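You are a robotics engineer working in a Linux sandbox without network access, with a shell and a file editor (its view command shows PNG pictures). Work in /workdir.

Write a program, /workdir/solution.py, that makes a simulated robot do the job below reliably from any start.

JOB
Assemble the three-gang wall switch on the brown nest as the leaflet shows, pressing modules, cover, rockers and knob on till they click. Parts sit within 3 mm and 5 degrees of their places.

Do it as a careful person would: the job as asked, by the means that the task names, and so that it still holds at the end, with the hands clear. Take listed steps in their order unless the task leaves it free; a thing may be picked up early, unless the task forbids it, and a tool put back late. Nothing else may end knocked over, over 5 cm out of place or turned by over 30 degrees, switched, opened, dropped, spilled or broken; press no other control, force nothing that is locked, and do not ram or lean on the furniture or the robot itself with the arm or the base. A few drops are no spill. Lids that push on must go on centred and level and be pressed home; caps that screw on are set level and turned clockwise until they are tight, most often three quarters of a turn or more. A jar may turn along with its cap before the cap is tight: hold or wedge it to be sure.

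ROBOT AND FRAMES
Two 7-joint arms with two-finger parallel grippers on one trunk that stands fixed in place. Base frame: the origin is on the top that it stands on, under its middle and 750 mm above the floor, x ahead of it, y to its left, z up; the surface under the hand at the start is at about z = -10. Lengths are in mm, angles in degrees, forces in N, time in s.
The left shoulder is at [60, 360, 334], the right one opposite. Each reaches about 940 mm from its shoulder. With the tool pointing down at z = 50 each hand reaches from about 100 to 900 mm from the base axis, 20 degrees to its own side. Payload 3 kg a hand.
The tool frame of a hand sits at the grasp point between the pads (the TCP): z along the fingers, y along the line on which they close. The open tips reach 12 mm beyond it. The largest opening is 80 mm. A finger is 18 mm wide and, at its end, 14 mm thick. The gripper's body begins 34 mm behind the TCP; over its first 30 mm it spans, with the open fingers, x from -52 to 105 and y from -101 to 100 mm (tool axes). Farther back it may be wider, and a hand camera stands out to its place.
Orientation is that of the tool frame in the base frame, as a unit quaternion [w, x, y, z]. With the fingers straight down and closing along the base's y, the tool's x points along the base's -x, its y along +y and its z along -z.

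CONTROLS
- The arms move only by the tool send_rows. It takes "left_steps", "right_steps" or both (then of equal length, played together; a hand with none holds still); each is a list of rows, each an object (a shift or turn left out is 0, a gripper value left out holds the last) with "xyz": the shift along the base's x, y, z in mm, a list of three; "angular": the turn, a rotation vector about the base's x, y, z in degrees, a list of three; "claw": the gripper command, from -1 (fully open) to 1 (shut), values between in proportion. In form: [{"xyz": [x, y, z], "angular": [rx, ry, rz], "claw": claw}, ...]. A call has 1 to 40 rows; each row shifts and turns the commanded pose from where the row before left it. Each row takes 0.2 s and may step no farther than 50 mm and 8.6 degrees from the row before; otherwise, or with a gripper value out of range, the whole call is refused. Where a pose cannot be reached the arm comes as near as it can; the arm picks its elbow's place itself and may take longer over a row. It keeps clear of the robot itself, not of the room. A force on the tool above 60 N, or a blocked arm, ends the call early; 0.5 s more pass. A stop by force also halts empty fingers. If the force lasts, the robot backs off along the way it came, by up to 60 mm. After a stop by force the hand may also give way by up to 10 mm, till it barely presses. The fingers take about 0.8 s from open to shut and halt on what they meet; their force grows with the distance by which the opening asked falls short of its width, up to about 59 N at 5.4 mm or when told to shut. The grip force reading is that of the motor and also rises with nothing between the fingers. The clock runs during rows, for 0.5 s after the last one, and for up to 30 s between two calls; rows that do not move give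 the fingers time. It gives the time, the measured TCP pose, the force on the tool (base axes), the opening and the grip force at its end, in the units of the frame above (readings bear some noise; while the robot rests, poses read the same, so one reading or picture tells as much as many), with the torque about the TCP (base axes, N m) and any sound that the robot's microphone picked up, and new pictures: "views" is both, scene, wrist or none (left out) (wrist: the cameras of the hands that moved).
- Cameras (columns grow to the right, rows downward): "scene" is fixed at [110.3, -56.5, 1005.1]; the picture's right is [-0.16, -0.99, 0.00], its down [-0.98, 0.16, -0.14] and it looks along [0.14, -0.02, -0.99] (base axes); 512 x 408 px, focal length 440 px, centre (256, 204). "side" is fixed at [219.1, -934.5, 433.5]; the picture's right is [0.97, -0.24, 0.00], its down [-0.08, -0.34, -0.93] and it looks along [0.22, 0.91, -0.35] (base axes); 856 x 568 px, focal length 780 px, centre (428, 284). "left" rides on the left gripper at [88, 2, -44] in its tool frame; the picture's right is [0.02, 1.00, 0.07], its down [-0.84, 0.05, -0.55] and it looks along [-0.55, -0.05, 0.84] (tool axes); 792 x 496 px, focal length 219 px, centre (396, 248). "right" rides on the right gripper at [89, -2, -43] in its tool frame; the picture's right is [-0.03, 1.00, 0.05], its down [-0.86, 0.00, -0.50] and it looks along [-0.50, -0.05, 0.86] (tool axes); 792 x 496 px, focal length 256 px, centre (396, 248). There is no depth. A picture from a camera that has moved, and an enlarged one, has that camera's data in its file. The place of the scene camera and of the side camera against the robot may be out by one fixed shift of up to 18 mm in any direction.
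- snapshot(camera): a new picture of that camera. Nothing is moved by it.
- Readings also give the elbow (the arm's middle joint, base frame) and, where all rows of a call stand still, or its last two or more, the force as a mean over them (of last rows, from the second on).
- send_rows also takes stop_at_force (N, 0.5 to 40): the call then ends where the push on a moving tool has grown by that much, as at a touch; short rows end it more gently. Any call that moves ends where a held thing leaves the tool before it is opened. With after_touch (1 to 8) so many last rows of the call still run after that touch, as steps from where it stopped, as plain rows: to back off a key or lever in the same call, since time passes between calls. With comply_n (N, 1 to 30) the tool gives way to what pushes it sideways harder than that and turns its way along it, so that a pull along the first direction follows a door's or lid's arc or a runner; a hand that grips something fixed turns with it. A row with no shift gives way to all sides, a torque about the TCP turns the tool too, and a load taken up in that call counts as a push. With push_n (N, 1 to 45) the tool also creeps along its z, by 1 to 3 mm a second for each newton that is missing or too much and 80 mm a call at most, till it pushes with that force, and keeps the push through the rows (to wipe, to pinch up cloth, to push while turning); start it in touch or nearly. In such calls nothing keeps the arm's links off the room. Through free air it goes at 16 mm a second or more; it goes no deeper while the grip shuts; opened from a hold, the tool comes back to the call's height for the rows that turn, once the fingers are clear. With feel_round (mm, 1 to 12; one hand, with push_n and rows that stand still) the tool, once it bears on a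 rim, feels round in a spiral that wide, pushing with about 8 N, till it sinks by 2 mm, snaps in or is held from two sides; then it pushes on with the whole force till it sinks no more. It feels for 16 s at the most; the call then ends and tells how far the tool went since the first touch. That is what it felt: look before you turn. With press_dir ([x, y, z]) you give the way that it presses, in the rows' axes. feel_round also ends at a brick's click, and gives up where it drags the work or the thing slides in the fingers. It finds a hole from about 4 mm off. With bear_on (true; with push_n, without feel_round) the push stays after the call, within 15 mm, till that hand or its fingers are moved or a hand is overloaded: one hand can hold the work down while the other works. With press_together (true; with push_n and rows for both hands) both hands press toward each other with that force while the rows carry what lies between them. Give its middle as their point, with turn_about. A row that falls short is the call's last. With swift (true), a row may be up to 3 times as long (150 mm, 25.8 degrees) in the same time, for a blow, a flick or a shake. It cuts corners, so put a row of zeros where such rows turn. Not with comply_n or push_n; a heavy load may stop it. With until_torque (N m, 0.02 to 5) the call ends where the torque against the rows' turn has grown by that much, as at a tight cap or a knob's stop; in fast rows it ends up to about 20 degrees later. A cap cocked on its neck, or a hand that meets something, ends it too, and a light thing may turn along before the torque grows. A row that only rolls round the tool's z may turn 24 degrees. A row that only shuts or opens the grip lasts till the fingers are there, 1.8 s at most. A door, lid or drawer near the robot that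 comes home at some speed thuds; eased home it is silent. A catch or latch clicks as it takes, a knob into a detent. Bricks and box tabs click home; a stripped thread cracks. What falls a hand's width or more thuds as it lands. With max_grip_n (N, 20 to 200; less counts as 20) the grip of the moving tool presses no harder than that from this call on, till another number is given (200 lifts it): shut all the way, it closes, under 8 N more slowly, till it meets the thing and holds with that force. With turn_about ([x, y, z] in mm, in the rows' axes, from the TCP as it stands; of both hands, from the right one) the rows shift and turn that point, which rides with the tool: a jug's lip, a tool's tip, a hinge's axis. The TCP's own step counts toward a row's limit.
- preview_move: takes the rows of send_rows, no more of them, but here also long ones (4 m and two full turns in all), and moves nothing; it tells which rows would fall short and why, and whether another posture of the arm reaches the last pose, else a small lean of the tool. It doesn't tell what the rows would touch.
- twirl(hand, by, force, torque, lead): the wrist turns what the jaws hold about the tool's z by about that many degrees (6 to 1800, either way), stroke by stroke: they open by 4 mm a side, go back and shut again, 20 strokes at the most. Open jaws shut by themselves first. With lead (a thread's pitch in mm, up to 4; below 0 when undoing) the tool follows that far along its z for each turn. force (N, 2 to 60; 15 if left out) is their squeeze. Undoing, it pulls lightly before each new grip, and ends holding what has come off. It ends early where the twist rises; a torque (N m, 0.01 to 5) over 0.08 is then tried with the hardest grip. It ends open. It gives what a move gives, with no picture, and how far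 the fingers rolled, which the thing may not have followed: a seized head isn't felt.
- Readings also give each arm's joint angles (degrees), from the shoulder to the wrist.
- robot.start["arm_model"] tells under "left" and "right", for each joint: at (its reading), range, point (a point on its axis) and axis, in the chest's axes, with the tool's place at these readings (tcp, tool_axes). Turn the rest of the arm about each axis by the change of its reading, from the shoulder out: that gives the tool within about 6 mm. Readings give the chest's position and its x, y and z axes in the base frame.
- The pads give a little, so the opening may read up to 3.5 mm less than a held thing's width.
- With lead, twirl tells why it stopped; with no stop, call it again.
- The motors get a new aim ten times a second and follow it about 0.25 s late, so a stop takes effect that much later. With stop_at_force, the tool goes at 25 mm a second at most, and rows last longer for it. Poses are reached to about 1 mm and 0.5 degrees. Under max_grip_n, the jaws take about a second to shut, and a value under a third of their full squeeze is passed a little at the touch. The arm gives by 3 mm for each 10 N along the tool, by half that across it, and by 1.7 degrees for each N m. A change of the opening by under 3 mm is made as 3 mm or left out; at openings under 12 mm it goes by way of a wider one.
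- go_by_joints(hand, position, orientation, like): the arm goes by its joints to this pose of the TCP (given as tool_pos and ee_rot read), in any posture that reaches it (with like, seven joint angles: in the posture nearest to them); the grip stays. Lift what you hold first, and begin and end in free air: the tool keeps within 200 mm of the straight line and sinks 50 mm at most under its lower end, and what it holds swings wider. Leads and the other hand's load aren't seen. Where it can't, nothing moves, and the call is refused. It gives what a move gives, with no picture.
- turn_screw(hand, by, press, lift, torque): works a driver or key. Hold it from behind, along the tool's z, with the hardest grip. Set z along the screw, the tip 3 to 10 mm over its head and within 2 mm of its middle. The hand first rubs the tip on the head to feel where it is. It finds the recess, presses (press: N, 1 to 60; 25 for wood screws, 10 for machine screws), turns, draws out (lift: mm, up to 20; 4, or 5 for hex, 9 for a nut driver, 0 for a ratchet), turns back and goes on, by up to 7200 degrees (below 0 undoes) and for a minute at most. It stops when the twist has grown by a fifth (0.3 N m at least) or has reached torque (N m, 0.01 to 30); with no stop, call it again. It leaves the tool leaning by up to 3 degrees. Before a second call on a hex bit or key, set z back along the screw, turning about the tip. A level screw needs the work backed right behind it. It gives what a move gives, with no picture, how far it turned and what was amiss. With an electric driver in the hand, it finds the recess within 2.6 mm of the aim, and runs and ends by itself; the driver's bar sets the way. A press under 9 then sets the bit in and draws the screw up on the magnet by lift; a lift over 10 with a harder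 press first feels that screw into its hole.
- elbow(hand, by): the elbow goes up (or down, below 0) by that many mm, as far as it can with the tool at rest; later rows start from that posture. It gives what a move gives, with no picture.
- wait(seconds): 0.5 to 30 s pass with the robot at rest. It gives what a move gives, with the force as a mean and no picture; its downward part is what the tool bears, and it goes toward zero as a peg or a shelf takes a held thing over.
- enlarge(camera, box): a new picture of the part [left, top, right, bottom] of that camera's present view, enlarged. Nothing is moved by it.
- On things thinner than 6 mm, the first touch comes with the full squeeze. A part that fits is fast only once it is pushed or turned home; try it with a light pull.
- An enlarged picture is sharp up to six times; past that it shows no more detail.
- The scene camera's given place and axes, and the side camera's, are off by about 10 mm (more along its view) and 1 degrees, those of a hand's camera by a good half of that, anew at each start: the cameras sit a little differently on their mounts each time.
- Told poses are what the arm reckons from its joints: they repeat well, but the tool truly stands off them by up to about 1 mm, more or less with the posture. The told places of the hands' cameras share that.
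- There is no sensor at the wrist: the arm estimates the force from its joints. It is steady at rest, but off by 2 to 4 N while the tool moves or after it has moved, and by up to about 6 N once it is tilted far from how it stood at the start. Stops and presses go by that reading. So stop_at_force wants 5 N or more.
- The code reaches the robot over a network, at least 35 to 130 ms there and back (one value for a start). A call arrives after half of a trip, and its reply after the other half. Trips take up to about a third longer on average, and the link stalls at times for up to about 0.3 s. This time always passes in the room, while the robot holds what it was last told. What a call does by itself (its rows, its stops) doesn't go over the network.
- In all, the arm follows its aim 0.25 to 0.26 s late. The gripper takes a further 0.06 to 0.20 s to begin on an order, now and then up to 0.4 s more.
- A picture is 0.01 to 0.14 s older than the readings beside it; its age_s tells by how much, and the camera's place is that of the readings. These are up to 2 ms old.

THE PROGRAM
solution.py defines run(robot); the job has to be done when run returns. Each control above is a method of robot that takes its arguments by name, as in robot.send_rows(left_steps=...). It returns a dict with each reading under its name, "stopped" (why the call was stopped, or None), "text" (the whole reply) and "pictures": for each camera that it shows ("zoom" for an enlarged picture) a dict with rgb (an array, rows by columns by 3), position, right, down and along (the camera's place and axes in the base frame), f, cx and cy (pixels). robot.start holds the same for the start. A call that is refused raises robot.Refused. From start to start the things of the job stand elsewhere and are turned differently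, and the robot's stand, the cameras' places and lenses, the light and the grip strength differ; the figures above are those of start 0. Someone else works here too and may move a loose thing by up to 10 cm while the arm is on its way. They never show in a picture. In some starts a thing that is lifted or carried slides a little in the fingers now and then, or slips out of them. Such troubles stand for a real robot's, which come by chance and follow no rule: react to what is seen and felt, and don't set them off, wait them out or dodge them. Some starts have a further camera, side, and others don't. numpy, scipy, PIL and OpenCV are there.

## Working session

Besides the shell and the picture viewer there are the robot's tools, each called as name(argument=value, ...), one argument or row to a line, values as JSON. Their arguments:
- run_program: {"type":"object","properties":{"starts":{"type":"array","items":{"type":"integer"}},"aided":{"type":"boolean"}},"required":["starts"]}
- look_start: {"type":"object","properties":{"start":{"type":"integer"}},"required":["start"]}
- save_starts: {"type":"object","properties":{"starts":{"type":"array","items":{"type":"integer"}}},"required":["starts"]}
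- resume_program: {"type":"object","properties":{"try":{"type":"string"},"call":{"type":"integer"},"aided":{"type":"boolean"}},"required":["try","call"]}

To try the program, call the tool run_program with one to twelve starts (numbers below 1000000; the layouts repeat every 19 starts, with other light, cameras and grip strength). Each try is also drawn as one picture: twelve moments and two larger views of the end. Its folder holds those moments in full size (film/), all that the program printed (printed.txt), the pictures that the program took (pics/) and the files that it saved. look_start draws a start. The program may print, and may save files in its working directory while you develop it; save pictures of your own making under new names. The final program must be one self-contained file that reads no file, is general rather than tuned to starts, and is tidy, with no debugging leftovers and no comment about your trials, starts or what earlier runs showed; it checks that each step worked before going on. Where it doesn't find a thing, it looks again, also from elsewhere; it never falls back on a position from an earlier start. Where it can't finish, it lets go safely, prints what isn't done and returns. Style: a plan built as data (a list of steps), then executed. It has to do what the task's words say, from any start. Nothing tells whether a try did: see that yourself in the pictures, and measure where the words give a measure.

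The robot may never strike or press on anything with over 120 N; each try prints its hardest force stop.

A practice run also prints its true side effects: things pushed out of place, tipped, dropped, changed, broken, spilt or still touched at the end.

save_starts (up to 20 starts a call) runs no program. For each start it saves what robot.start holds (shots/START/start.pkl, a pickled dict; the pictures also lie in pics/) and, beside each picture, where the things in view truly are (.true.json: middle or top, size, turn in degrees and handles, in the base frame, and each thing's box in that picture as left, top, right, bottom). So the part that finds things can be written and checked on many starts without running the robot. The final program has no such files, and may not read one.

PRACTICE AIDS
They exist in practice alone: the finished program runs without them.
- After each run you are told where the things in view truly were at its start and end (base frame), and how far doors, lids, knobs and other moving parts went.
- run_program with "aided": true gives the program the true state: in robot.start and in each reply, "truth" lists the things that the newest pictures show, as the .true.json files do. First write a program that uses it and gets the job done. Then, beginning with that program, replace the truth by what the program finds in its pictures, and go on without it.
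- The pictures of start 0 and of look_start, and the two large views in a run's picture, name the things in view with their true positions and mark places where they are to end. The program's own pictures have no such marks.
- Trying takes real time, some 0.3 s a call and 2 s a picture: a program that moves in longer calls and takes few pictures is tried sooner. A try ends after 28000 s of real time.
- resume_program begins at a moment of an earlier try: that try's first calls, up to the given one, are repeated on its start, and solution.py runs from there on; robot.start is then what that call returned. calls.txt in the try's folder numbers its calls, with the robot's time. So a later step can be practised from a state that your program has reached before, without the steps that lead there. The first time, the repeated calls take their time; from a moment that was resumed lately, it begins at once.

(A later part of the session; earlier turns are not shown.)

View /workdir/v/l.png

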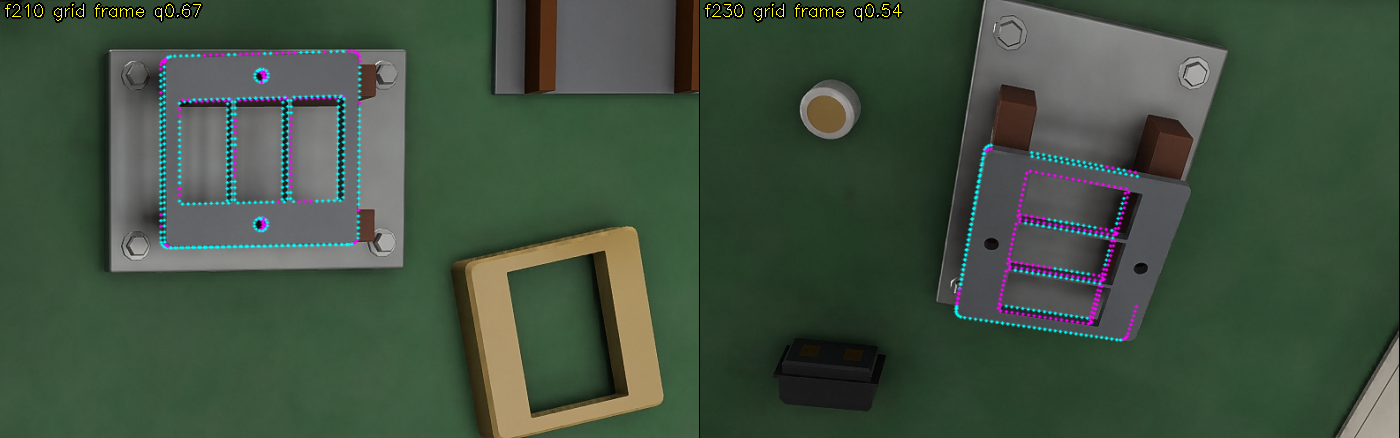

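```bash
cd /workdir && ls && wc -l src/*.py && cat src/i_scout.py
```

```text
__pycache__
col_collect.py
col_eval.py
dev.py
devlib.py
dist_new2_m.npy
dist_new_m.npy
dl.sh
e1.py
ed.py
exp1.py
exp10_tail.py
exp2.py
exp3.py
exp4.py
exp5.py
exp6.py
exp7.py
exp8.py
exp9_tail.py
final_v1.py
final_v2.py
final_v3.py
ll.py
lv.py
memt.py
memt2.py
mk.sh
mkx.sh
mont.py
new2_m.py
new_m.py
o0.txt
o1.txt
off.py
old_m.py
pics
pm.py
runs
shots
showlog.py
sim.py
sim2.py
sim_out.txt
snap.sh
sol_dbg.py
solution.py
src
src_bak46
src_before_mem
src_v1
start0
t1.py
t10.py
t2.py
t20.py
t21.py
t22.py
t23.py
t24.pkl
t24.py
t25.py
t26.py
t27.py
t28.py
t3.py
t4.py
t9.py
t_col.py
t_finger.py
t_finger2.py
t_parts.py
t_parts2.py
t_parts3.py
t_parts4.py
t_static.py
tl.py
v
x_common.py
x_hand.py
x_prev.py
x_snap.py
x_str.py
z_blind.py
z_debug.py
z_drop.py
z_flip.py
z_resume.py
z_snap.py
z_snap1.py
z_snap2.py
z_toss.py
   208 src/a_geom.py
   213 src/b_shapes.py
   206 src/c_fit.py
   164 src/d_colour.py
   101 src/e_chain.py
   250 src/f_hand.py
   129 src/g_bench.py
   334 src/h_plan.py
   256 src/i_scout.py
   386 src/j_job.py
  2247 total
# ----------------------------------------------------------------------------------------------
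# Looking for things, and reading the leaflet
# ----------------------------------------------------------------------------------------------

POSSIBLE, SURE, CERTAIN, PERFECT = 0.24, 0.38, 0.52, 0.7   # grades of how well edges and colours match
NEAR, ASLANT, FAR = 240, 265, 450   # the camera's distance for a close look, one from the side and a search
FLAT, LOOSE = (7, 7, 1, 0.7, 0.7, 7, 0), (6, 6, 8, 13, 13, 13, 0)   # how far a fit may shift, turn and grow
LOOK_YAWS = np.array([0, -50, 50, -100, 100])
OVERVIEWS = [pointing((380, y, 380), 0, 28) for y in (-460, -200, 60)]
STATIONS = [(340, -200), (340, 60), (340, -460), (340, 320), (200, -660), (520, -300), (520, 150),
            (150, -100), (150, 150), (450, -660), (300, 600)]

# Where the leaflet draws the three slots, left to right: the modules' tops and fronts in its
# third panel, and the finished switch from above.
MODULE_TOPS = np.array([(39.3, 218), (51.5, 214.5), (63.3, 210)])
MODULE_FRONTS = np.array([(34, 204.7), (45.7, 200.7), (57.3, 197.3)])
FROM_ABOVE = np.array([(136.7, 63.7), (151.3, 63.7), (166.3, 63.7)])
MODULE_LOOKS = {"light module": ((MODULE_TOPS, "black"), (MODULE_FRONTS, "black")),
                "dimmer module": ((MODULE_TOPS, "white"), (MODULE_FRONTS, "blue")),
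                "heater module": ((MODULE_TOPS, "orange"), (MODULE_FRONTS, "orange"))}
CAP_LOOKS = {"white rocker": ((FROM_ABOVE + (0, 3.5), "white"), (FROM_ABOVE - (0, 3.5), "white")),
             "red rocker": ((FROM_ABOVE + (0, 8), "red"), (FROM_ABOVE - (0, 8), "red")),
             "knob": ((FROM_ABOVE + (0, 2.5), "amber"), (FROM_ABOVE - (0, 2.5), "tan"))}


def on_leaflet(places):
    return apply(LEAFLET_FACE, np.insert(np.reshape(places, (-1, 2)).astype(float), 2, 0, 1))


def spot_leaflet(views, table):
    """The rough pose of the big white board that leans back, facing the robot."""
    inner = on_leaflet(lattice(np.linspace(-195, 195, 9), np.linspace(12, 260, 6)))
    outer = np.vstack([on_leaflet(lattice([-226, 226], np.linspace(12, 240, 6))),
                       on_leaflet(lattice(np.linspace(-195, 195, 9), [-20]))])
    points = np.vstack([inner, outer])
    weights = np.concatenate([np.full(len(inner), 1 / len(inner)), np.full(len(outer), -1 / len(outer))])
    pixels = lattice(*(np.arange(0.0, length, 4) for length in views[0].size))
    maps = [cv2.blur((likeness(view, pixels)["white"] - 0.5) * unexplained(view, pixels), (3, 3)) for view in views]
    tries = lattice(np.arange(250, 800, 25), np.arange(-600, 601, 25), np.arange(-140, -39, 10), [1.0]).reshape(-1, 4)
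    random = np.random.default_rng(0)
    for scatter in (1, 0.5, 0.25, 0):
        flat = (points[:, 0] + 1j * points[:, 1]) * tries[:, 3:] * np.exp(1j * np.radians(tries[:, 2:3]))
        world = np.stack([flat.real + tries[:, :1], flat.imag + tries[:, 1:2], table + points[:, 2] * tries[:, 3:]], -1)
        score = sum(ndimage.map_coordinates(white, np.moveaxis(view.project(world) / 4, -1, 0), order=0) @ weights
                    for white, view in zip(maps, views))
        best = tries[np.argsort(-score)[:20]]
        tries = np.repeat(best, 60, 0) + scatter * random.normal(0, [12, 12, 4, 0.04], (1200, 4))
    x, y, yaw, _ = tries.mean(0)
    return shift(x, y, table) @ turn(z=yaw)


def read_order(view, pose, looks):
    """Which of the named parts the leaflet shows in which slot, left to right; None if that is not clear."""
    slides = lattice(np.arange(-4, 5), np.arange(-4, 5)).reshape(-1, 1, 2)
    patch = lattice(np.linspace(-3, 3, 5), np.linspace(-1.5, 1.5, 5)).reshape(-1, 2)

    def match(place, colour):
        pixels = view.project(apply(pose, on_leaflet(place + slides + patch)))
        return likeness(view, pixels)[colour].reshape(len(slides), -1).mean(1)

    fits = {(name, slot): sum(match(places[slot], colour) for places, colour in marks)
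            for name, marks in looks.items() for slot in range(3)}
    (best, order), (second, _), *_ = sorted(((sum(fits[name, slot] for slot, name in enumerate(order)).max(), order)
                                             for order in itertools.permutations(looks)), reverse=True)
    return order if best > 2 and best > second + 0.3 else None


def best_of(fits):
    return max(fits, key=lambda fit: fit[0], default=(0, None))


def better(plain, other):
    """Of two fits, the plainer one unless the other matches clearly better."""
    return other if other[0] > max(1.15 * plain[0], SURE + 0.06) else plain


class Scout:
    """Keeps what is known of the bench in step with what the hands' cameras show."""

    def __init__(self, arms):
        self.arms, self.bench = arms, arms.bench
        self.overviews, self.searches = [], 0

    def view(self, but=None, points=None, margin=0.0):
        view = self.arms.active.look(points, margin)
        view.screens += self.bench.fixtures() + self.bench.plates + self.bench.small_things(but)
        return view

    def look_from(self, place, distance, yaws=LOOK_YAWS, tilts=(30, 45)):
        """Takes a camera to that distance from a place, looking down on it."""
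        mount = self.arms.active.mount
        poses = [pointing(place, yaw, tilt) @ shift(*-apply(mount, [0, 0, distance])) for yaw in yaws for tilt in tilts]
        self.arms.go_to_any(poses, np.linspace(0, 2, len(poses)))

    def survey(self):
        """Finds the leaflet and the bare mat from high over everything."""
        hand, bench, views = self.arms.active, self.bench, []
        for pose in OVERVIEWS:
            hand.move(pose, within=5)
            views.append(hand.look())
            bench.note_bare_mat(views[-1])
        self.overviews = views
        self.fit_leaflet(views, spot_leaflet(views, bench.table))

    def fit_leaflet(self, views, pose):
        leaflet = self.bench.leaflet
        pose = shift(z=self.bench.table - pose[2, 3]) @ rigid(pose)
        leaflet.pose, _ = max((fit_pose(views, leaflet.shape, pose @ grow(size), (18, 18, 0, 0, 0, 4, 4), 28)
                               for size in (0.93, 1.0, 1.07)), key=lambda fit: fit[1])
        self.bench.map_ground()

    def read_leaflet(self):
        """The modules and the parts that go on them, each from left to right."""
        leaflet = self.bench.leaflet
        for across, tilt in ((0, -10), (70, -5), (-50, -15), (110, 0)):
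            place = apply(leaflet.pose, [across, 0, 0]) + [0, 0, 350]
            self.arms.go_to_any([pointing(place, heading(leaflet.pose[:3, 1]) + yaw, tilt) for yaw in (0, -20, 20)],
                                np.array([0, 2, 2]))
            hand = self.arms.active
            self.fit_leaflet([*self.overviews, hand.look(apply(leaflet.pose, leaflet.shape.points), 25)], leaflet.pose)
            modules, caps = (read_order(hand.look(apply(leaflet.pose, on_leaflet(places)), 25), leaflet.pose, looks)
                             for places, looks in ((MODULE_TOPS, MODULE_LOOKS), (FROM_ABOVE, CAP_LOOKS)))
            if modules and caps and modules.index("dimmer module") == caps.index("knob"):
                self.overviews = []
                return modules, caps
        raise Trouble("the leaflet could not be read")

    def judge(self, view, thing, poses, spread, reach):
        """The best fit from any of these poses, graded by its edges, its colours and whether it rests on something."""
        fits = [fit_pose([view], thing.shape, pose, spread, reach) for pose in poses]
        if spread == LOOSE:
            fits += [fit_pose([view], thing.shape, pose, spread, reach / 2) for pose, _ in fits]
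        relief = self.bench.relief(thing)

        def grounded(pose):
            points = apply(pose, thing.shape.edge_samples[0])
            amiss = max(self.bench.table - points[:, 2].min(), relief.headroom(points, 4) - max(thing.levels))
            return np.clip(1.5 - amiss / 6, 0, 1)

        return best_of((quality * agreement(view, thing.shape, pose) * grounded(pose), pose)
                       for pose, quality in fits if colours_fit(view, thing.shape, pose))

    def recognise(self, thing, place):
        """The likeliest pose of a thing that shows in front of a place, with how well it matches.

        A thing that has gone astray may lie on other things and lean in any way.
        """
        bench, shape, astray = self.bench, thing.shape, thing.last_place is not None
        slack = 0.6 * shape.radius + 4
        view = self.view(thing, place[None], 1.1 * shape.radius + slack)
        ray = np.array([view.on_level(view.project(place), bench.table + rise) for rise in range(70, 7, -2)])
        perch = ray[np.argmax(bench.relief(thing).headroom(ray[:, None], 2) < 9)] if astray else ray[-1]
        places = [view.on_level(view.project(place), ray[-1, 2] + level * bench.size) for level in thing.levels]
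        places += [perch] if perch[2] > ray[-1, 2] + 3 else []
        cutout = Cutout(view, shape, places[-1], slack)
        poses = [shape.resting(turn(z=yaw) @ turn(x=x, y=y) @ grow(bench.size), place, place[2] - 8)
                 for place in places for x, y in thing.rests
                 for yaw in range(0, 360 // thing.folds if (x + y) % 180 == 0 else 360, 12)]
        poses = cutout.likely(poses, lambda drawn: cutout.colour_match(drawn, 0.2), 0.38, 8)
        best = self.judge(view, thing, poses, thing.leeway, 4 + shape.radius / 10)
        if best[0] < CERTAIN and astray:
            attitudes = [turn(*vector) for vector in Rotation.random(1600, 0).as_rotvec(degrees=True)]
            poses = [shift(*perch) @ each @ grow(bench.size) @ shift(*-shape.middle)
                     for each in attitudes if thing.folds > 1 or each[2, 2] > 0]
            poses = cutout.likely(poses, lambda drawn: cutout.colour_match(drawn, 0.7) * cutout.outline_match(drawn),
                                  0.13, 12)
            best = better(best, self.judge(view, thing, poses, LOOSE, 7))
        return best if thing.folds > 1 or best[1] is None else (best[0], bench.facing_front(best[1]))

    def sightings(self, things, centre, reach):
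        """What the camera may show of the things within reach of a place: grade, thing and pose, best first."""
        bench, view, found = self.bench, self.view(), []
        bench.note_bare_mat(view)
        places = lattice(*(np.arange(-reach, reach, 2.0) + mid for mid in centre[:2]), [bench.table + 12])[:, :, 0]
        pixels = view.project(places)
        seen = likeness(view, pixels)
        for thing in things:
            clear = cv2.erode(unexplained(view, pixels).astype(np.float32), disc(1))
            cells = []
            for colour in thing.badge:
                best = patches(seen[colour] * clear, (1 - seen["mat"]) * clear, thing.shape.radius / 2)[:3]
                cells += [cell for cell in best if all(norm(np.subtract(cell, other)) > 4 for other in cells)]
            for cell in cells:
                score, pose = self.recognise(thing, places[cell])
                if score > SURE and view.hidden(apply(pose, thing.shape.points), self.arms.active.screens()).any():
                    score = SURE
                found += [(score, thing, pose)] if score > POSSIBLE else []
                if score > PERFECT:
                    view.screens.append((thing.shape, pose))
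                    break
        return sorted(found, key=lambda sighting: -sighting[0])

    def confirm(self, thing, score, pose):
        """The thing's pose if this sighting is beyond doubt or if two looks from different sides agree; else None."""
        looks, place = [], apply(pose, thing.shape.middle)
        for more in (True, True, False):
            if score > PERFECT or score > POSSIBLE and any(
                    max(score, grade) > SURE and thing.differ(pose, other) < 6 for grade, other in looks):
                return pose
            looks += [(score, pose)] if score > POSSIBLE else []
            if not more or score <= POSSIBLE and best_of(looks)[0] < SURE:
                break
            camera = self.arms.active.pose @ self.arms.active.mount
            with suppress(Trouble):
                self.look_from(place, ASLANT, heading(camera[:3, 3] - place) + LOOK_YAWS, (5, 20))
            score, pose = self.recognise(thing, place)
        return None

    def find(self, *wanted):
        """Looks for those things whose poses are not known, first near where they were, then all over the bench."""
        wanted = [thing for thing in wanted if thing.pose is None]
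        self.searches += bool(wanted)
        lookouts = [(thing.last_place, distance, np.roll(LOOK_YAWS, self.searches) + spin)
                    for thing in wanted if thing.last_place is not None
                    for distance, spin in ((NEAR, 0), (NEAR + 90, 180), (NEAR - 40, 90))]
        for place, distance, yaws in lookouts + [(station, FAR, LOOK_YAWS) for station in STATIONS]:
            missing = [thing for thing in wanted if thing.pose is None]
            if not missing:
                return
            with suppress(Trouble):
                self.look_from([*place[:2], self.bench.table], distance, yaws)
                for score, thing, pose in self.sightings(missing, place, 0.7 * distance):
                    if thing.pose is None and all(norm((other.middle - apply(pose, thing.shape.middle))[:2]) > 20
                                                  for other in missing if other.pose is not None):
                        thing.settle(self.confirm(thing, score, pose))
                self.bench.map_ground()

    def check(self, thing):
        """Measures a thing anew from close by; forgets its pose if it is not there."""
        view = self.view(thing, apply(thing.pose, thing.shape.points), 12)
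        poses = [rigid(thing.pose) @ grow(self.bench.size)]
        score, pose = better(*(self.judge(view, thing, poses, spread, 9) for spread in (FLAT, LOOSE)))
        thing.settle(pose if score > SURE else None)
        return thing.pose is not None

    def view_of_work(self, part, pose):
        """A close view of the nest's top and of a part that is supposed to be at this pose."""
        top = apply(self.bench.nest.pose, outline(80, 80, GRID_TOP))
        view = self.view(part, np.vstack([top, apply(pose, part.shape.points)]), 6)
        view.screens.append((part.shape, pose))
        return view

    def follow_work(self, view):
        """Moves the nest and the parts fitted so far to where this view shows them."""
        nest = self.bench.nest
        built = [thing for thing in self.bench.things.values() if thing.seated] or [nest]
        sights = [(view, thing.shape, lambda by, place=inv(nest.pose) @ thing.pose: nudge(nest.pose, by) @ place)
                  for thing in built]
        change, quality = align(sights, (3, 3, 2, 0, 0, 2, 0), 4)
        if quality < 0.3:
            raise Trouble("the work on the nest does not look as it should")
        correction = nudge(nest.pose, change) @ inv(nest.pose)
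        for thing in {nest, *built}:
            thing.pose = correction @ thing.pose
```

```bash
cd /workdir && cat src/j_job.py
```

```text
# ----------------------------------------------------------------------------------------------
# The job
# ----------------------------------------------------------------------------------------------

COVER_SEAT, ROCKER_SEAT, KNOB_SEAT = GRID_TOP - 3.9, GRID_TOP + 5, GRID_TOP + 10.75
RIM = 15    # a part that stops this far over its seat has not found its opening
ROUNDS, PRESSES = 24, 3
GENTLE_PUSH, LIGHT_PUSH, FULL_PUSH = 6, 18, 49


@dataclass(frozen=True)
class Step:
    part: str
    slot: int       # -1 is left, 1 is right
    height: float   # of the part's seat over the nest's foot
    entry: float    # how far over its seat the part begins to engage
    slant: float = 5.0      # how far it may lean and still go home under a push
    hooks: bool = False     # whether it goes on with one edge first
    deep: bool = False      # whether it slides a long way through the grid
    clicks: bool = True


def make_plan(modules, caps):
    """The leaflet's steps, given the modules and the parts on them from left to right."""
    return [Step("grid frame", 0, BAR_TOP, 5, clicks=False),
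            *(Step(modules[slot + 1], slot, GRID_TOP, 18.2, slant=16, deep=True) for slot in (0, 1, -1)),
            Step("cover frame", 0, COVER_SEAT, 10, hooks=True),
            *(Step(name, caps.index(name) - 1, ROCKER_SEAT, 5) for name in ("red rocker", "white rocker")),
            Step("knob", caps.index("knob") - 1, KNOB_SEAT, 9, slant=10)]


@dataclass
class Load:
    part: Thing
    hold: np.ndarray    # the tool's pose in the held part's frame
    width: float
    origin: np.ndarray  # where the part lay


class Job:
    def __init__(self, robot):
        self.link = Link(robot)
        self.arms = Arms(self.link)
        self.bench, self.scout, self.planner = self.arms.bench, Scout(self.arms), Planner(self.arms)
        self.plan, self.load = [], None

    def get_ready(self):
        """Calibrates the cameras high over the bench, maps it and feels for the table's height."""
        for hand in self.arms.hands:
            hand.move(shift(-30, 0, 390 - hand.pose[2, 3]) @ hand.pose, within=5)
        for hand in self.arms.hands:
            for yaw in (0, 30, -30):
                hand.move(pointing(hand.shoulder + [340, 0, 46], yaw, 55), within=5)
                if hand.calibrate():
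                    break
            else:
                raise Trouble(f"the {hand.side} camera does not show its fingers")
        self.arms.left.move(self.arms.left.parking, within=5)
        self.scout.survey()
        self.feel_table()

    def feel_table(self):
        bench = self.bench
        room = VOXEL * ndimage.distance_transform_edt(bench.bare)
        cost = norm(COARSE_PLACES - [350, -100]) + 10 * np.maximum(60 - room, 0)
        spots = COARSE_PLACES.reshape(-1, 2)[np.argsort(cost, None)[:600:20]]
        poses = [pointing((*spot, bench.table + TIP + 50)) for spot in spots]
        self.arms.go_to_any(poses, np.linspace(0, 2, len(poses)))
        hand = self.arms.active
        hand.move(shift(z=-32) @ hand.pose)
        if not hand.feel_toward([shift(z=-40) @ hand.pose], 2, 6):
            raise Trouble("the table was not felt")
        bench.table = hand.pose[2, 3] - TIP - 0.4
        hand.rise(50)

    def find_things(self):
        """Finds the nest and by it the size of things, then the grid with its stand, then the other parts."""
        bench, scout = self.bench, self.scout
        nest, grid, stand = bench.nest, bench.things["grid frame"], bench.stand
        self.need(nest)
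        scout.look_from(nest.middle, 230, tilts=(20, 35))
        view = scout.view(nest, apply(nest.pose, nest.shape.points), 10)
        nest.pose, _ = fit_pose([view], nest.shape, nest.pose, (6, 6, 0, 0, 0, 3, 3), 8)
        bench.size = size_of(nest.pose)
        self.need(grid)
        if grid.pose[2, 3] > bench.table + STAND_TOP / 2:
            under = shift(z=bench.table - grid.pose[2, 3]) @ grid.pose
            view = scout.view(stand, apply(under, stand.shape.points), 15)
            stand.pose, _ = fit_pose([view], stand.shape, under, (11, 11, 0, 0, 0, 9, 0), 13)
        scout.find(*bench.things.values())

    def need(self, thing):
        for _ in range(2):
            self.scout.find(thing)
        if thing.pose is None:
            raise Trouble(f"the {thing.name} was not found")

    def seat(self, step):
        return rigid(self.bench.nest.pose @ shift(step.slot * SLOT_PITCH, 0, step.height))

    def lies_within(self, step, beside, over, turned):
        """Whether the part lies no farther than that beside its seat and over it, and is turned no more."""
        part, seat = self.bench.things[step.part], self.seat(step)
        offset = apply(inv(seat), part.pose[:3, 3])
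        return (norm(offset[:2]) < beside and abs(offset[2]) < over
                and norm(turn_between(part.nearest_alike(seat, part.pose), rigid(part.pose))) < turned)

    def carry_out(self, step):
        """Brings the part to its seat and presses it home, going by what is seen and heard after each action."""
        part, presses = self.bench.things[step.part], 0
        self.link.clicks = 0
        for _ in range(ROUNDS):
            self.need(part)
            silent = step.clicks and not self.link.clicks
            home = self.lies_within(step, 4, 3.5, 10) if self.link.clicks else self.lies_within(step, 2, 2.5, 4)
            if home and (not silent or presses == PRESSES):
                part.pose, part.seated = self.seat(step) @ grow(self.bench.size), True
                if silent:
                    print(f"The {part.name} sits in its place, but no click was heard.")
                return
            try:
                if presses < PRESSES and self.lies_within(step, 5, step.entry + 1, step.slant):
                    presses += 1
                    self.press(part, step)
                else:
                    presses = 0
                    if not self.bring(step):
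                        self.make_room(part)
            except Trouble as trouble:
                print(f"{part.name}: {trouble}; trying again")
                self.let_go()
        raise Trouble(f"the {part.name} could not be fitted")

    def bring(self, step, due=True):
        """Takes the part to its seat or to where it lies handier. Tells whether a hand could get at it."""
        part = self.bench.things[step.part]
        move = self.reach_for(part, self.seat(step), due)
        if move is None:
            return False
        self.pick(part, move)
        self.carry(move.goal)
        if move.to_seat:
            self.insert(part, step)
            self.release()
            self.inspect(part, step)
        else:
            self.measure_hold(part, self.scout.view(part, apply(self.held_pose(), part.shape.points), 10))
            self.lower(move.goal)
            rest = self.planner.settled(part, self.held_pose())
            topples = norm(turn_between(move.goal, rigid(rest))) > TOPPLE
            self.release(topples)
            part.pose = None if topples else rest
        return True

    def reach_for(self, part, seat, due):
        """Brings a hand over the part, sees that it still lies there and returns the move to make, if there is one."""
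        for _ in range(4):
            move = self.planner.next_move(part, seat, due)
            if move is None:
                return None
            move.hand.set_opening(move.grip.width + 2 * PLAY)
            before = part.pose
            if not self.scout.check(part):
                move.hand.shunned.append(move.take)
                raise Trouble("it is not where it was")
            part.pose = part.nearest_alike(part.pose, before)
            if apart(rigid(before), rigid(part.pose)) < 4:
                return replace(move, take=rigid(part.pose) @ move.grip.hold)
        raise Trouble("it cannot be measured well")

    def make_room(self, part):
        """Looks again at a part that cannot be gripped; if it lies so, draws it out or lays a neighbour aside."""
        before, part.pose = part.middle, None
        self.scout.find(part)
        if part.pose is None or norm(part.middle - before) > 6 or self.draw_out(part):
            return
        gaps = {name: norm(thing.middle - before) - thing.shape.radius for name, thing in self.bench.things.items()
                if thing.pose is not None and not thing.seated and thing is not part}
        near = [step for step in self.plan if gaps.get(step.part, np.inf) < 120]
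        if not any(self.bring(step, due=False) for step in sorted(near, key=lambda step: gaps[step.part])):
            raise Trouble("no hand can grip it where it lies")

    def draw_out(self, part):
        """Slides a part from between tall things into the open. Tells whether a hand could get at it."""
        way_out = self.planner.way_out(part)
        if way_out is None:
            return False
        hand, (tool, opening, slide) = self.arms.active, way_out
        hand.set_opening(opening)
        hand.line_up(tool, [(0, 0, 0)], 0.6)
        hand.feel_toward([tool], 2.5, 7)
        if hand.pose[2, 3] < tool[2, 3] + 3:
            hand.set_opening(0)
            hand.feel_toward([shift(z=3) @ tool, slide @ tool], 4, 9)
            hand.set_opening(opening)
        hand.shunned.append(tool)
        part.pose, part.last_place = None, hand.pose[:3, 3]
        hand.rise(30)
        return True

    def pick(self, part, move):
        hand, back = move.hand, move.grip.back
        gate = move.take @ back
        up = ([0, 0, 1] - gate[2, 1] * gate[:3, 1]) / (1 - gate[2, 1] ** 2)  # along the pads, per mm of height
        over = shift(*up * (apply(part.pose, part.shape.points)[:, 2].max() + TIP + 6 - gate[2, 3])) @ gate
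        hand.move(over)
        hand.line_up(over, [(0, 0, 0)], 0.5)
        touched = hand.feel_toward([shift(*up * (gate[2, 3] - hand.pose[2, 3])) @ hand.pose @ inv(back)], 2.5, 7)
        short = (hand.pose - move.take)[:3, 3]
        if touched and short[2] > max(move.grip.bite - 0.5, 2) or norm(short[:2]) > 2.5:
            hand.shunned.append(move.take)
            hand.move(over, within=np.inf)
            raise Trouble("the fingers did not get around it")
        hand.set_opening(0)
        hold = move.grip.hold @ shift(*apply(inv(move.take), hand.pose[:3, 3]) * [1, 0, 1])
        hand.move(hand.pose @ back, pace=10, within=np.inf)
        if not -3.5 < hand.opening - move.grip.width < 3.5:
            raise Trouble(f"the fingers closed to {hand.opening:.0f} mm instead of {move.grip.width:.0f}")
        self.load = Load(part, hold, hand.opening, rigid(part.pose))
        part.pose = None

    def held_pose(self):
        return self.arms.active.pose @ inv(self.load.hold) @ grow(self.bench.size)

    def carry(self, goal):
        part, hold, size = self.load.part, self.load.hold, self.bench.size
        hover = hover_height(part, goal, size, self.bench.relief(floor=UNSEEN))
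        if not self.arms.go(self.arms.active, goal @ hold, hover, [load_points(part, hold, size)]):
            raise Trouble("there is no way to carry it")

    def measure_hold(self, part, view):
        """Sees how the part sits in the fingers."""
        hand, hold = self.arms.active, self.load.hold
        tool, held = view.pose @ inv(hand.mount), inv(hold) @ grow(self.bench.size)
        change, quality = align([(view, part.shape, lambda by: tool @ nudge(np.eye(4), by) @ held)],
                                (7, 0.4, 7, 3, 12, 2, 0), 9)
        held = nudge(np.eye(4), change) @ held
        if quality < 0.35 or hand.opening < self.load.width - 3 or not colours_fit(view, part.shape, tool @ held):
            raise Trouble("it does not show in the fingers")
        self.load.hold = inv(part.nearest_alike(rigid(held), inv(hold)))

    def aim(self, part, step, aside):
        """Lines the held part up over its seat, or so far aside of it, by views that show both.

        Returns the seat and how far over it the part must be let go for the fingers to stay clear.
        """
        hand = self.arms.active
        for look in range(5):
            view = self.scout.view_of_work(part, self.held_pose())
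            self.measure_hold(part, view)
            self.scout.follow_work(view)
            seat = part.nearest_alike(self.seat(step) @ shift(aside), self.held_pose())
            gap = release_gaps((seat @ self.load.hold)[None], self.load.width, self.bench.relief())[0]
            if gap > part.drop + 1.5:
                raise Trouble("it has slid in the fingers")
            over = shift(z=max(step.entry * self.bench.size, gap) + 2.5) @ seat @ self.load.hold
            if look and apart(over, hand.pose) < 1.5:
                break
            hand.move(shift(z=max(hand.pose[2, 3] - over[2, 3], 0)) @ over, pace=10)
            if hand.feel_toward([over], 4, 8):
                hand.rise(6)
        hand.line_up(over, apply(inv(self.load.hold), 0.7 * part.shape.points * [1, 1, 0]), 0.25)
        return seat, gap

    def insert(self, part, step):
        """Sets the held part in as deep as the fingers allow; aims anew if it comes down askew or on a rim."""
        hand, asides = self.arms.active, (0, 1.8, -1.8)
        may_wedge = step.deep and self.load.width < 30  # it pivots in a grip across its width
        for _ in range(4):
            seat, gap = self.aim(part, step, asides[0])
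            if step.hooks:
                self.hook_on(shift(z=step.entry * self.bench.size) @ seat)
            floor = (seat @ self.load.hold)[2, 3] + gap - step.hooks
            hand.push_down(GENTLE_PUSH if may_wedge else LIGHT_PUSH, floor)
            if not self.link.clicks and hand.pose[2, 3] > floor + 2.5:
                self.measure_hold(part, self.scout.view_of_work(part, self.held_pose()))
            miss = (self.held_pose() - seat)[:3, 3]
            centred = norm(miss[:2]) < 2.5
            if self.link.clicks or centred and miss[2] < RIM:
                return
            asides = np.roll(asides, int(centred))
            hand.rise(15)
        raise Trouble("it does not go in")

    def hook_on(self, level):
        """Dips the held frame's far edge behind the modules and draws it against them, so the near edge clears them."""
        hold = self.load.hold
        far = -np.copysign(1, hold[1, 3])
        dipped = shift(y=-far * WINDOW / 2) @ turn(x=-far * 4) @ shift(y=far * WINDOW / 2)
        stages = (shift(0, 1.5 * far, 2.5), shift(y=1.5 * far) @ dipped, shift(y=-1.8 * far) @ dipped,
                  shift(0, -1.5 * far, -2))
        self.arms.active.feel_toward([level @ stage @ hold for stage in stages], 0.8, 14)

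    def lower(self, goal):
        """Lowers the held part straight down till it touches or is level with its goal."""
        hand = self.arms.active
        hand.feel_toward([shift(z=(goal @ self.load.hold)[2, 3] - hand.pose[2, 3]) @ hand.pose], 2, 9)

    def release(self, topples=False):
        hand, part = self.arms.active, self.load.part
        part.settle(self.held_pose())
        hand.set_opening(self.load.width + (20 if topples else 2 * PLAY))
        self.load = None
        if topples:
            hand.feel_toward(retreat(hand.pose, self.bench.table), 4, 12)
        hand.rise(30)

    def inspect(self, part, step):
        """Sees how the part lies on its seat; forgets its pose if it is not there."""
        seat = part.nearest_alike(self.seat(step) @ grow(self.bench.size), part.pose)
        view = self.scout.view_of_work(part, shift(z=3) @ seat)
        level = [fit_pose([view], part.shape, seat, (2, 2, 4, 0, 0, 2, 0), 4)]
        askew = [fit_pose([view], part.shape, pose, (3, 3, 6, 8, 8, 3, 0), 6)
                 for pose in (seat, shift(z=step.entry / 2) @ seat, part.pose)]
        quality, pose = better(*(best_of(fit[::-1] for fit in fits if colours_fit(view, part.shape, fit[0]))
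                                 for fits in (level, askew)))
        part.pose = pose if quality > 0.4 else None
        self.scout.follow_work(view)

    def press(self, part, step):
        """Sets the fingertips on the part, draws it straight and presses harder and harder till it clicks."""
        bench, seat = self.bench, self.seat(step)
        others, alone = bench.relief(part), bench.relief_of(part.shape, seat @ grow(bench.size))
        options = []
        for (rank, push), yaw, side in itertools.product(enumerate(part.pushes), (0, 180), (-1, 1)):
            fingers = finger_points(push.opening * bench.size)
            tool = seat @ pointing((side * push.offset, 0, 0), push.yaw + yaw)
            tool = shift(z=-alone.headroom(apply(tool, fingers), 0)) @ tool
            if others.headroom(apply(tool, fingers), 0) > 0.3:
                options.append((tool, push.opening * bench.size, 2 * rank))
        tools, openings, ranks = zip(*options)
        index = self.arms.go_to_any(tools, np.array(ranks), step.entry + 16)
        hand, tool = self.arms.active, tools[index]
        hand.set_opening(openings[index])
        tips = apply(tool, [0, 0, TIP])
        amiss = apply(rigid(part.nearest_alike(part.pose, seat)) @ inv(seat), tips) - tips
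        over = shift(z=7) @ shift(*amiss) @ tool
        hand.feel_toward([over], 4, 6)
        hand.line_up(over, [(0, 0, 0)], 0.6)
        hand.push_down(FULL_PUSH if step.clicks else LIGHT_PUSH, tool[2, 3] - 4, -1.3 * amiss[:2], rocks=step.deep)
        hand.rise(tool[2, 3] + 43 - hand.pose[2, 3])
        self.inspect(part, step)

    def put_back(self):
        """Sets the held part down where it came from, or else on a free spot."""
        bench, hand, part, origin = self.bench, self.arms.active, self.load.part, self.load.origin
        goals = [origin] + [rigid(part.shape.resting(origin @ grow(bench.size), spot, bench.table))
                            for spot in bench.free_spots(part, 4)]
        for goal in goals:
            with suppress(Trouble):
                if hand.holds():
                    self.carry(goal)
                break
        if hand.holds():
            self.lower(goal)
            self.release()

    def let_go(self):
        """Puts back what the hand still holds, and takes the fingers clear."""
        hand = self.arms.active
        if self.load is not None:
            hand.rise(15)
            self.put_back()
        if self.load is not None:
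            self.load.part.last_place, self.load = hand.pose[:3, 3], None
        if hand.pose[2, 3] < self.bench.table + 110:
            hand.set_opening(hand.opening + PLAY)
            hand.rise(20)


def run(robot):
    job = Job(robot)
    try:
        job.get_ready()
        job.plan = make_plan(*job.scout.read_leaflet())
        job.find_things()
        for step in job.plan:
            job.carry_out(step)
    except Trouble as trouble:
        left = [name for name, thing in job.bench.things.items() if thing.pinches and not thing.seated]
        print(f"Stopped because {trouble}. Not fitted: {', '.join(left)}.")
        with suppress(Trouble):
            job.let_go()
    with suppress(Trouble):
        job.arms.park()
```

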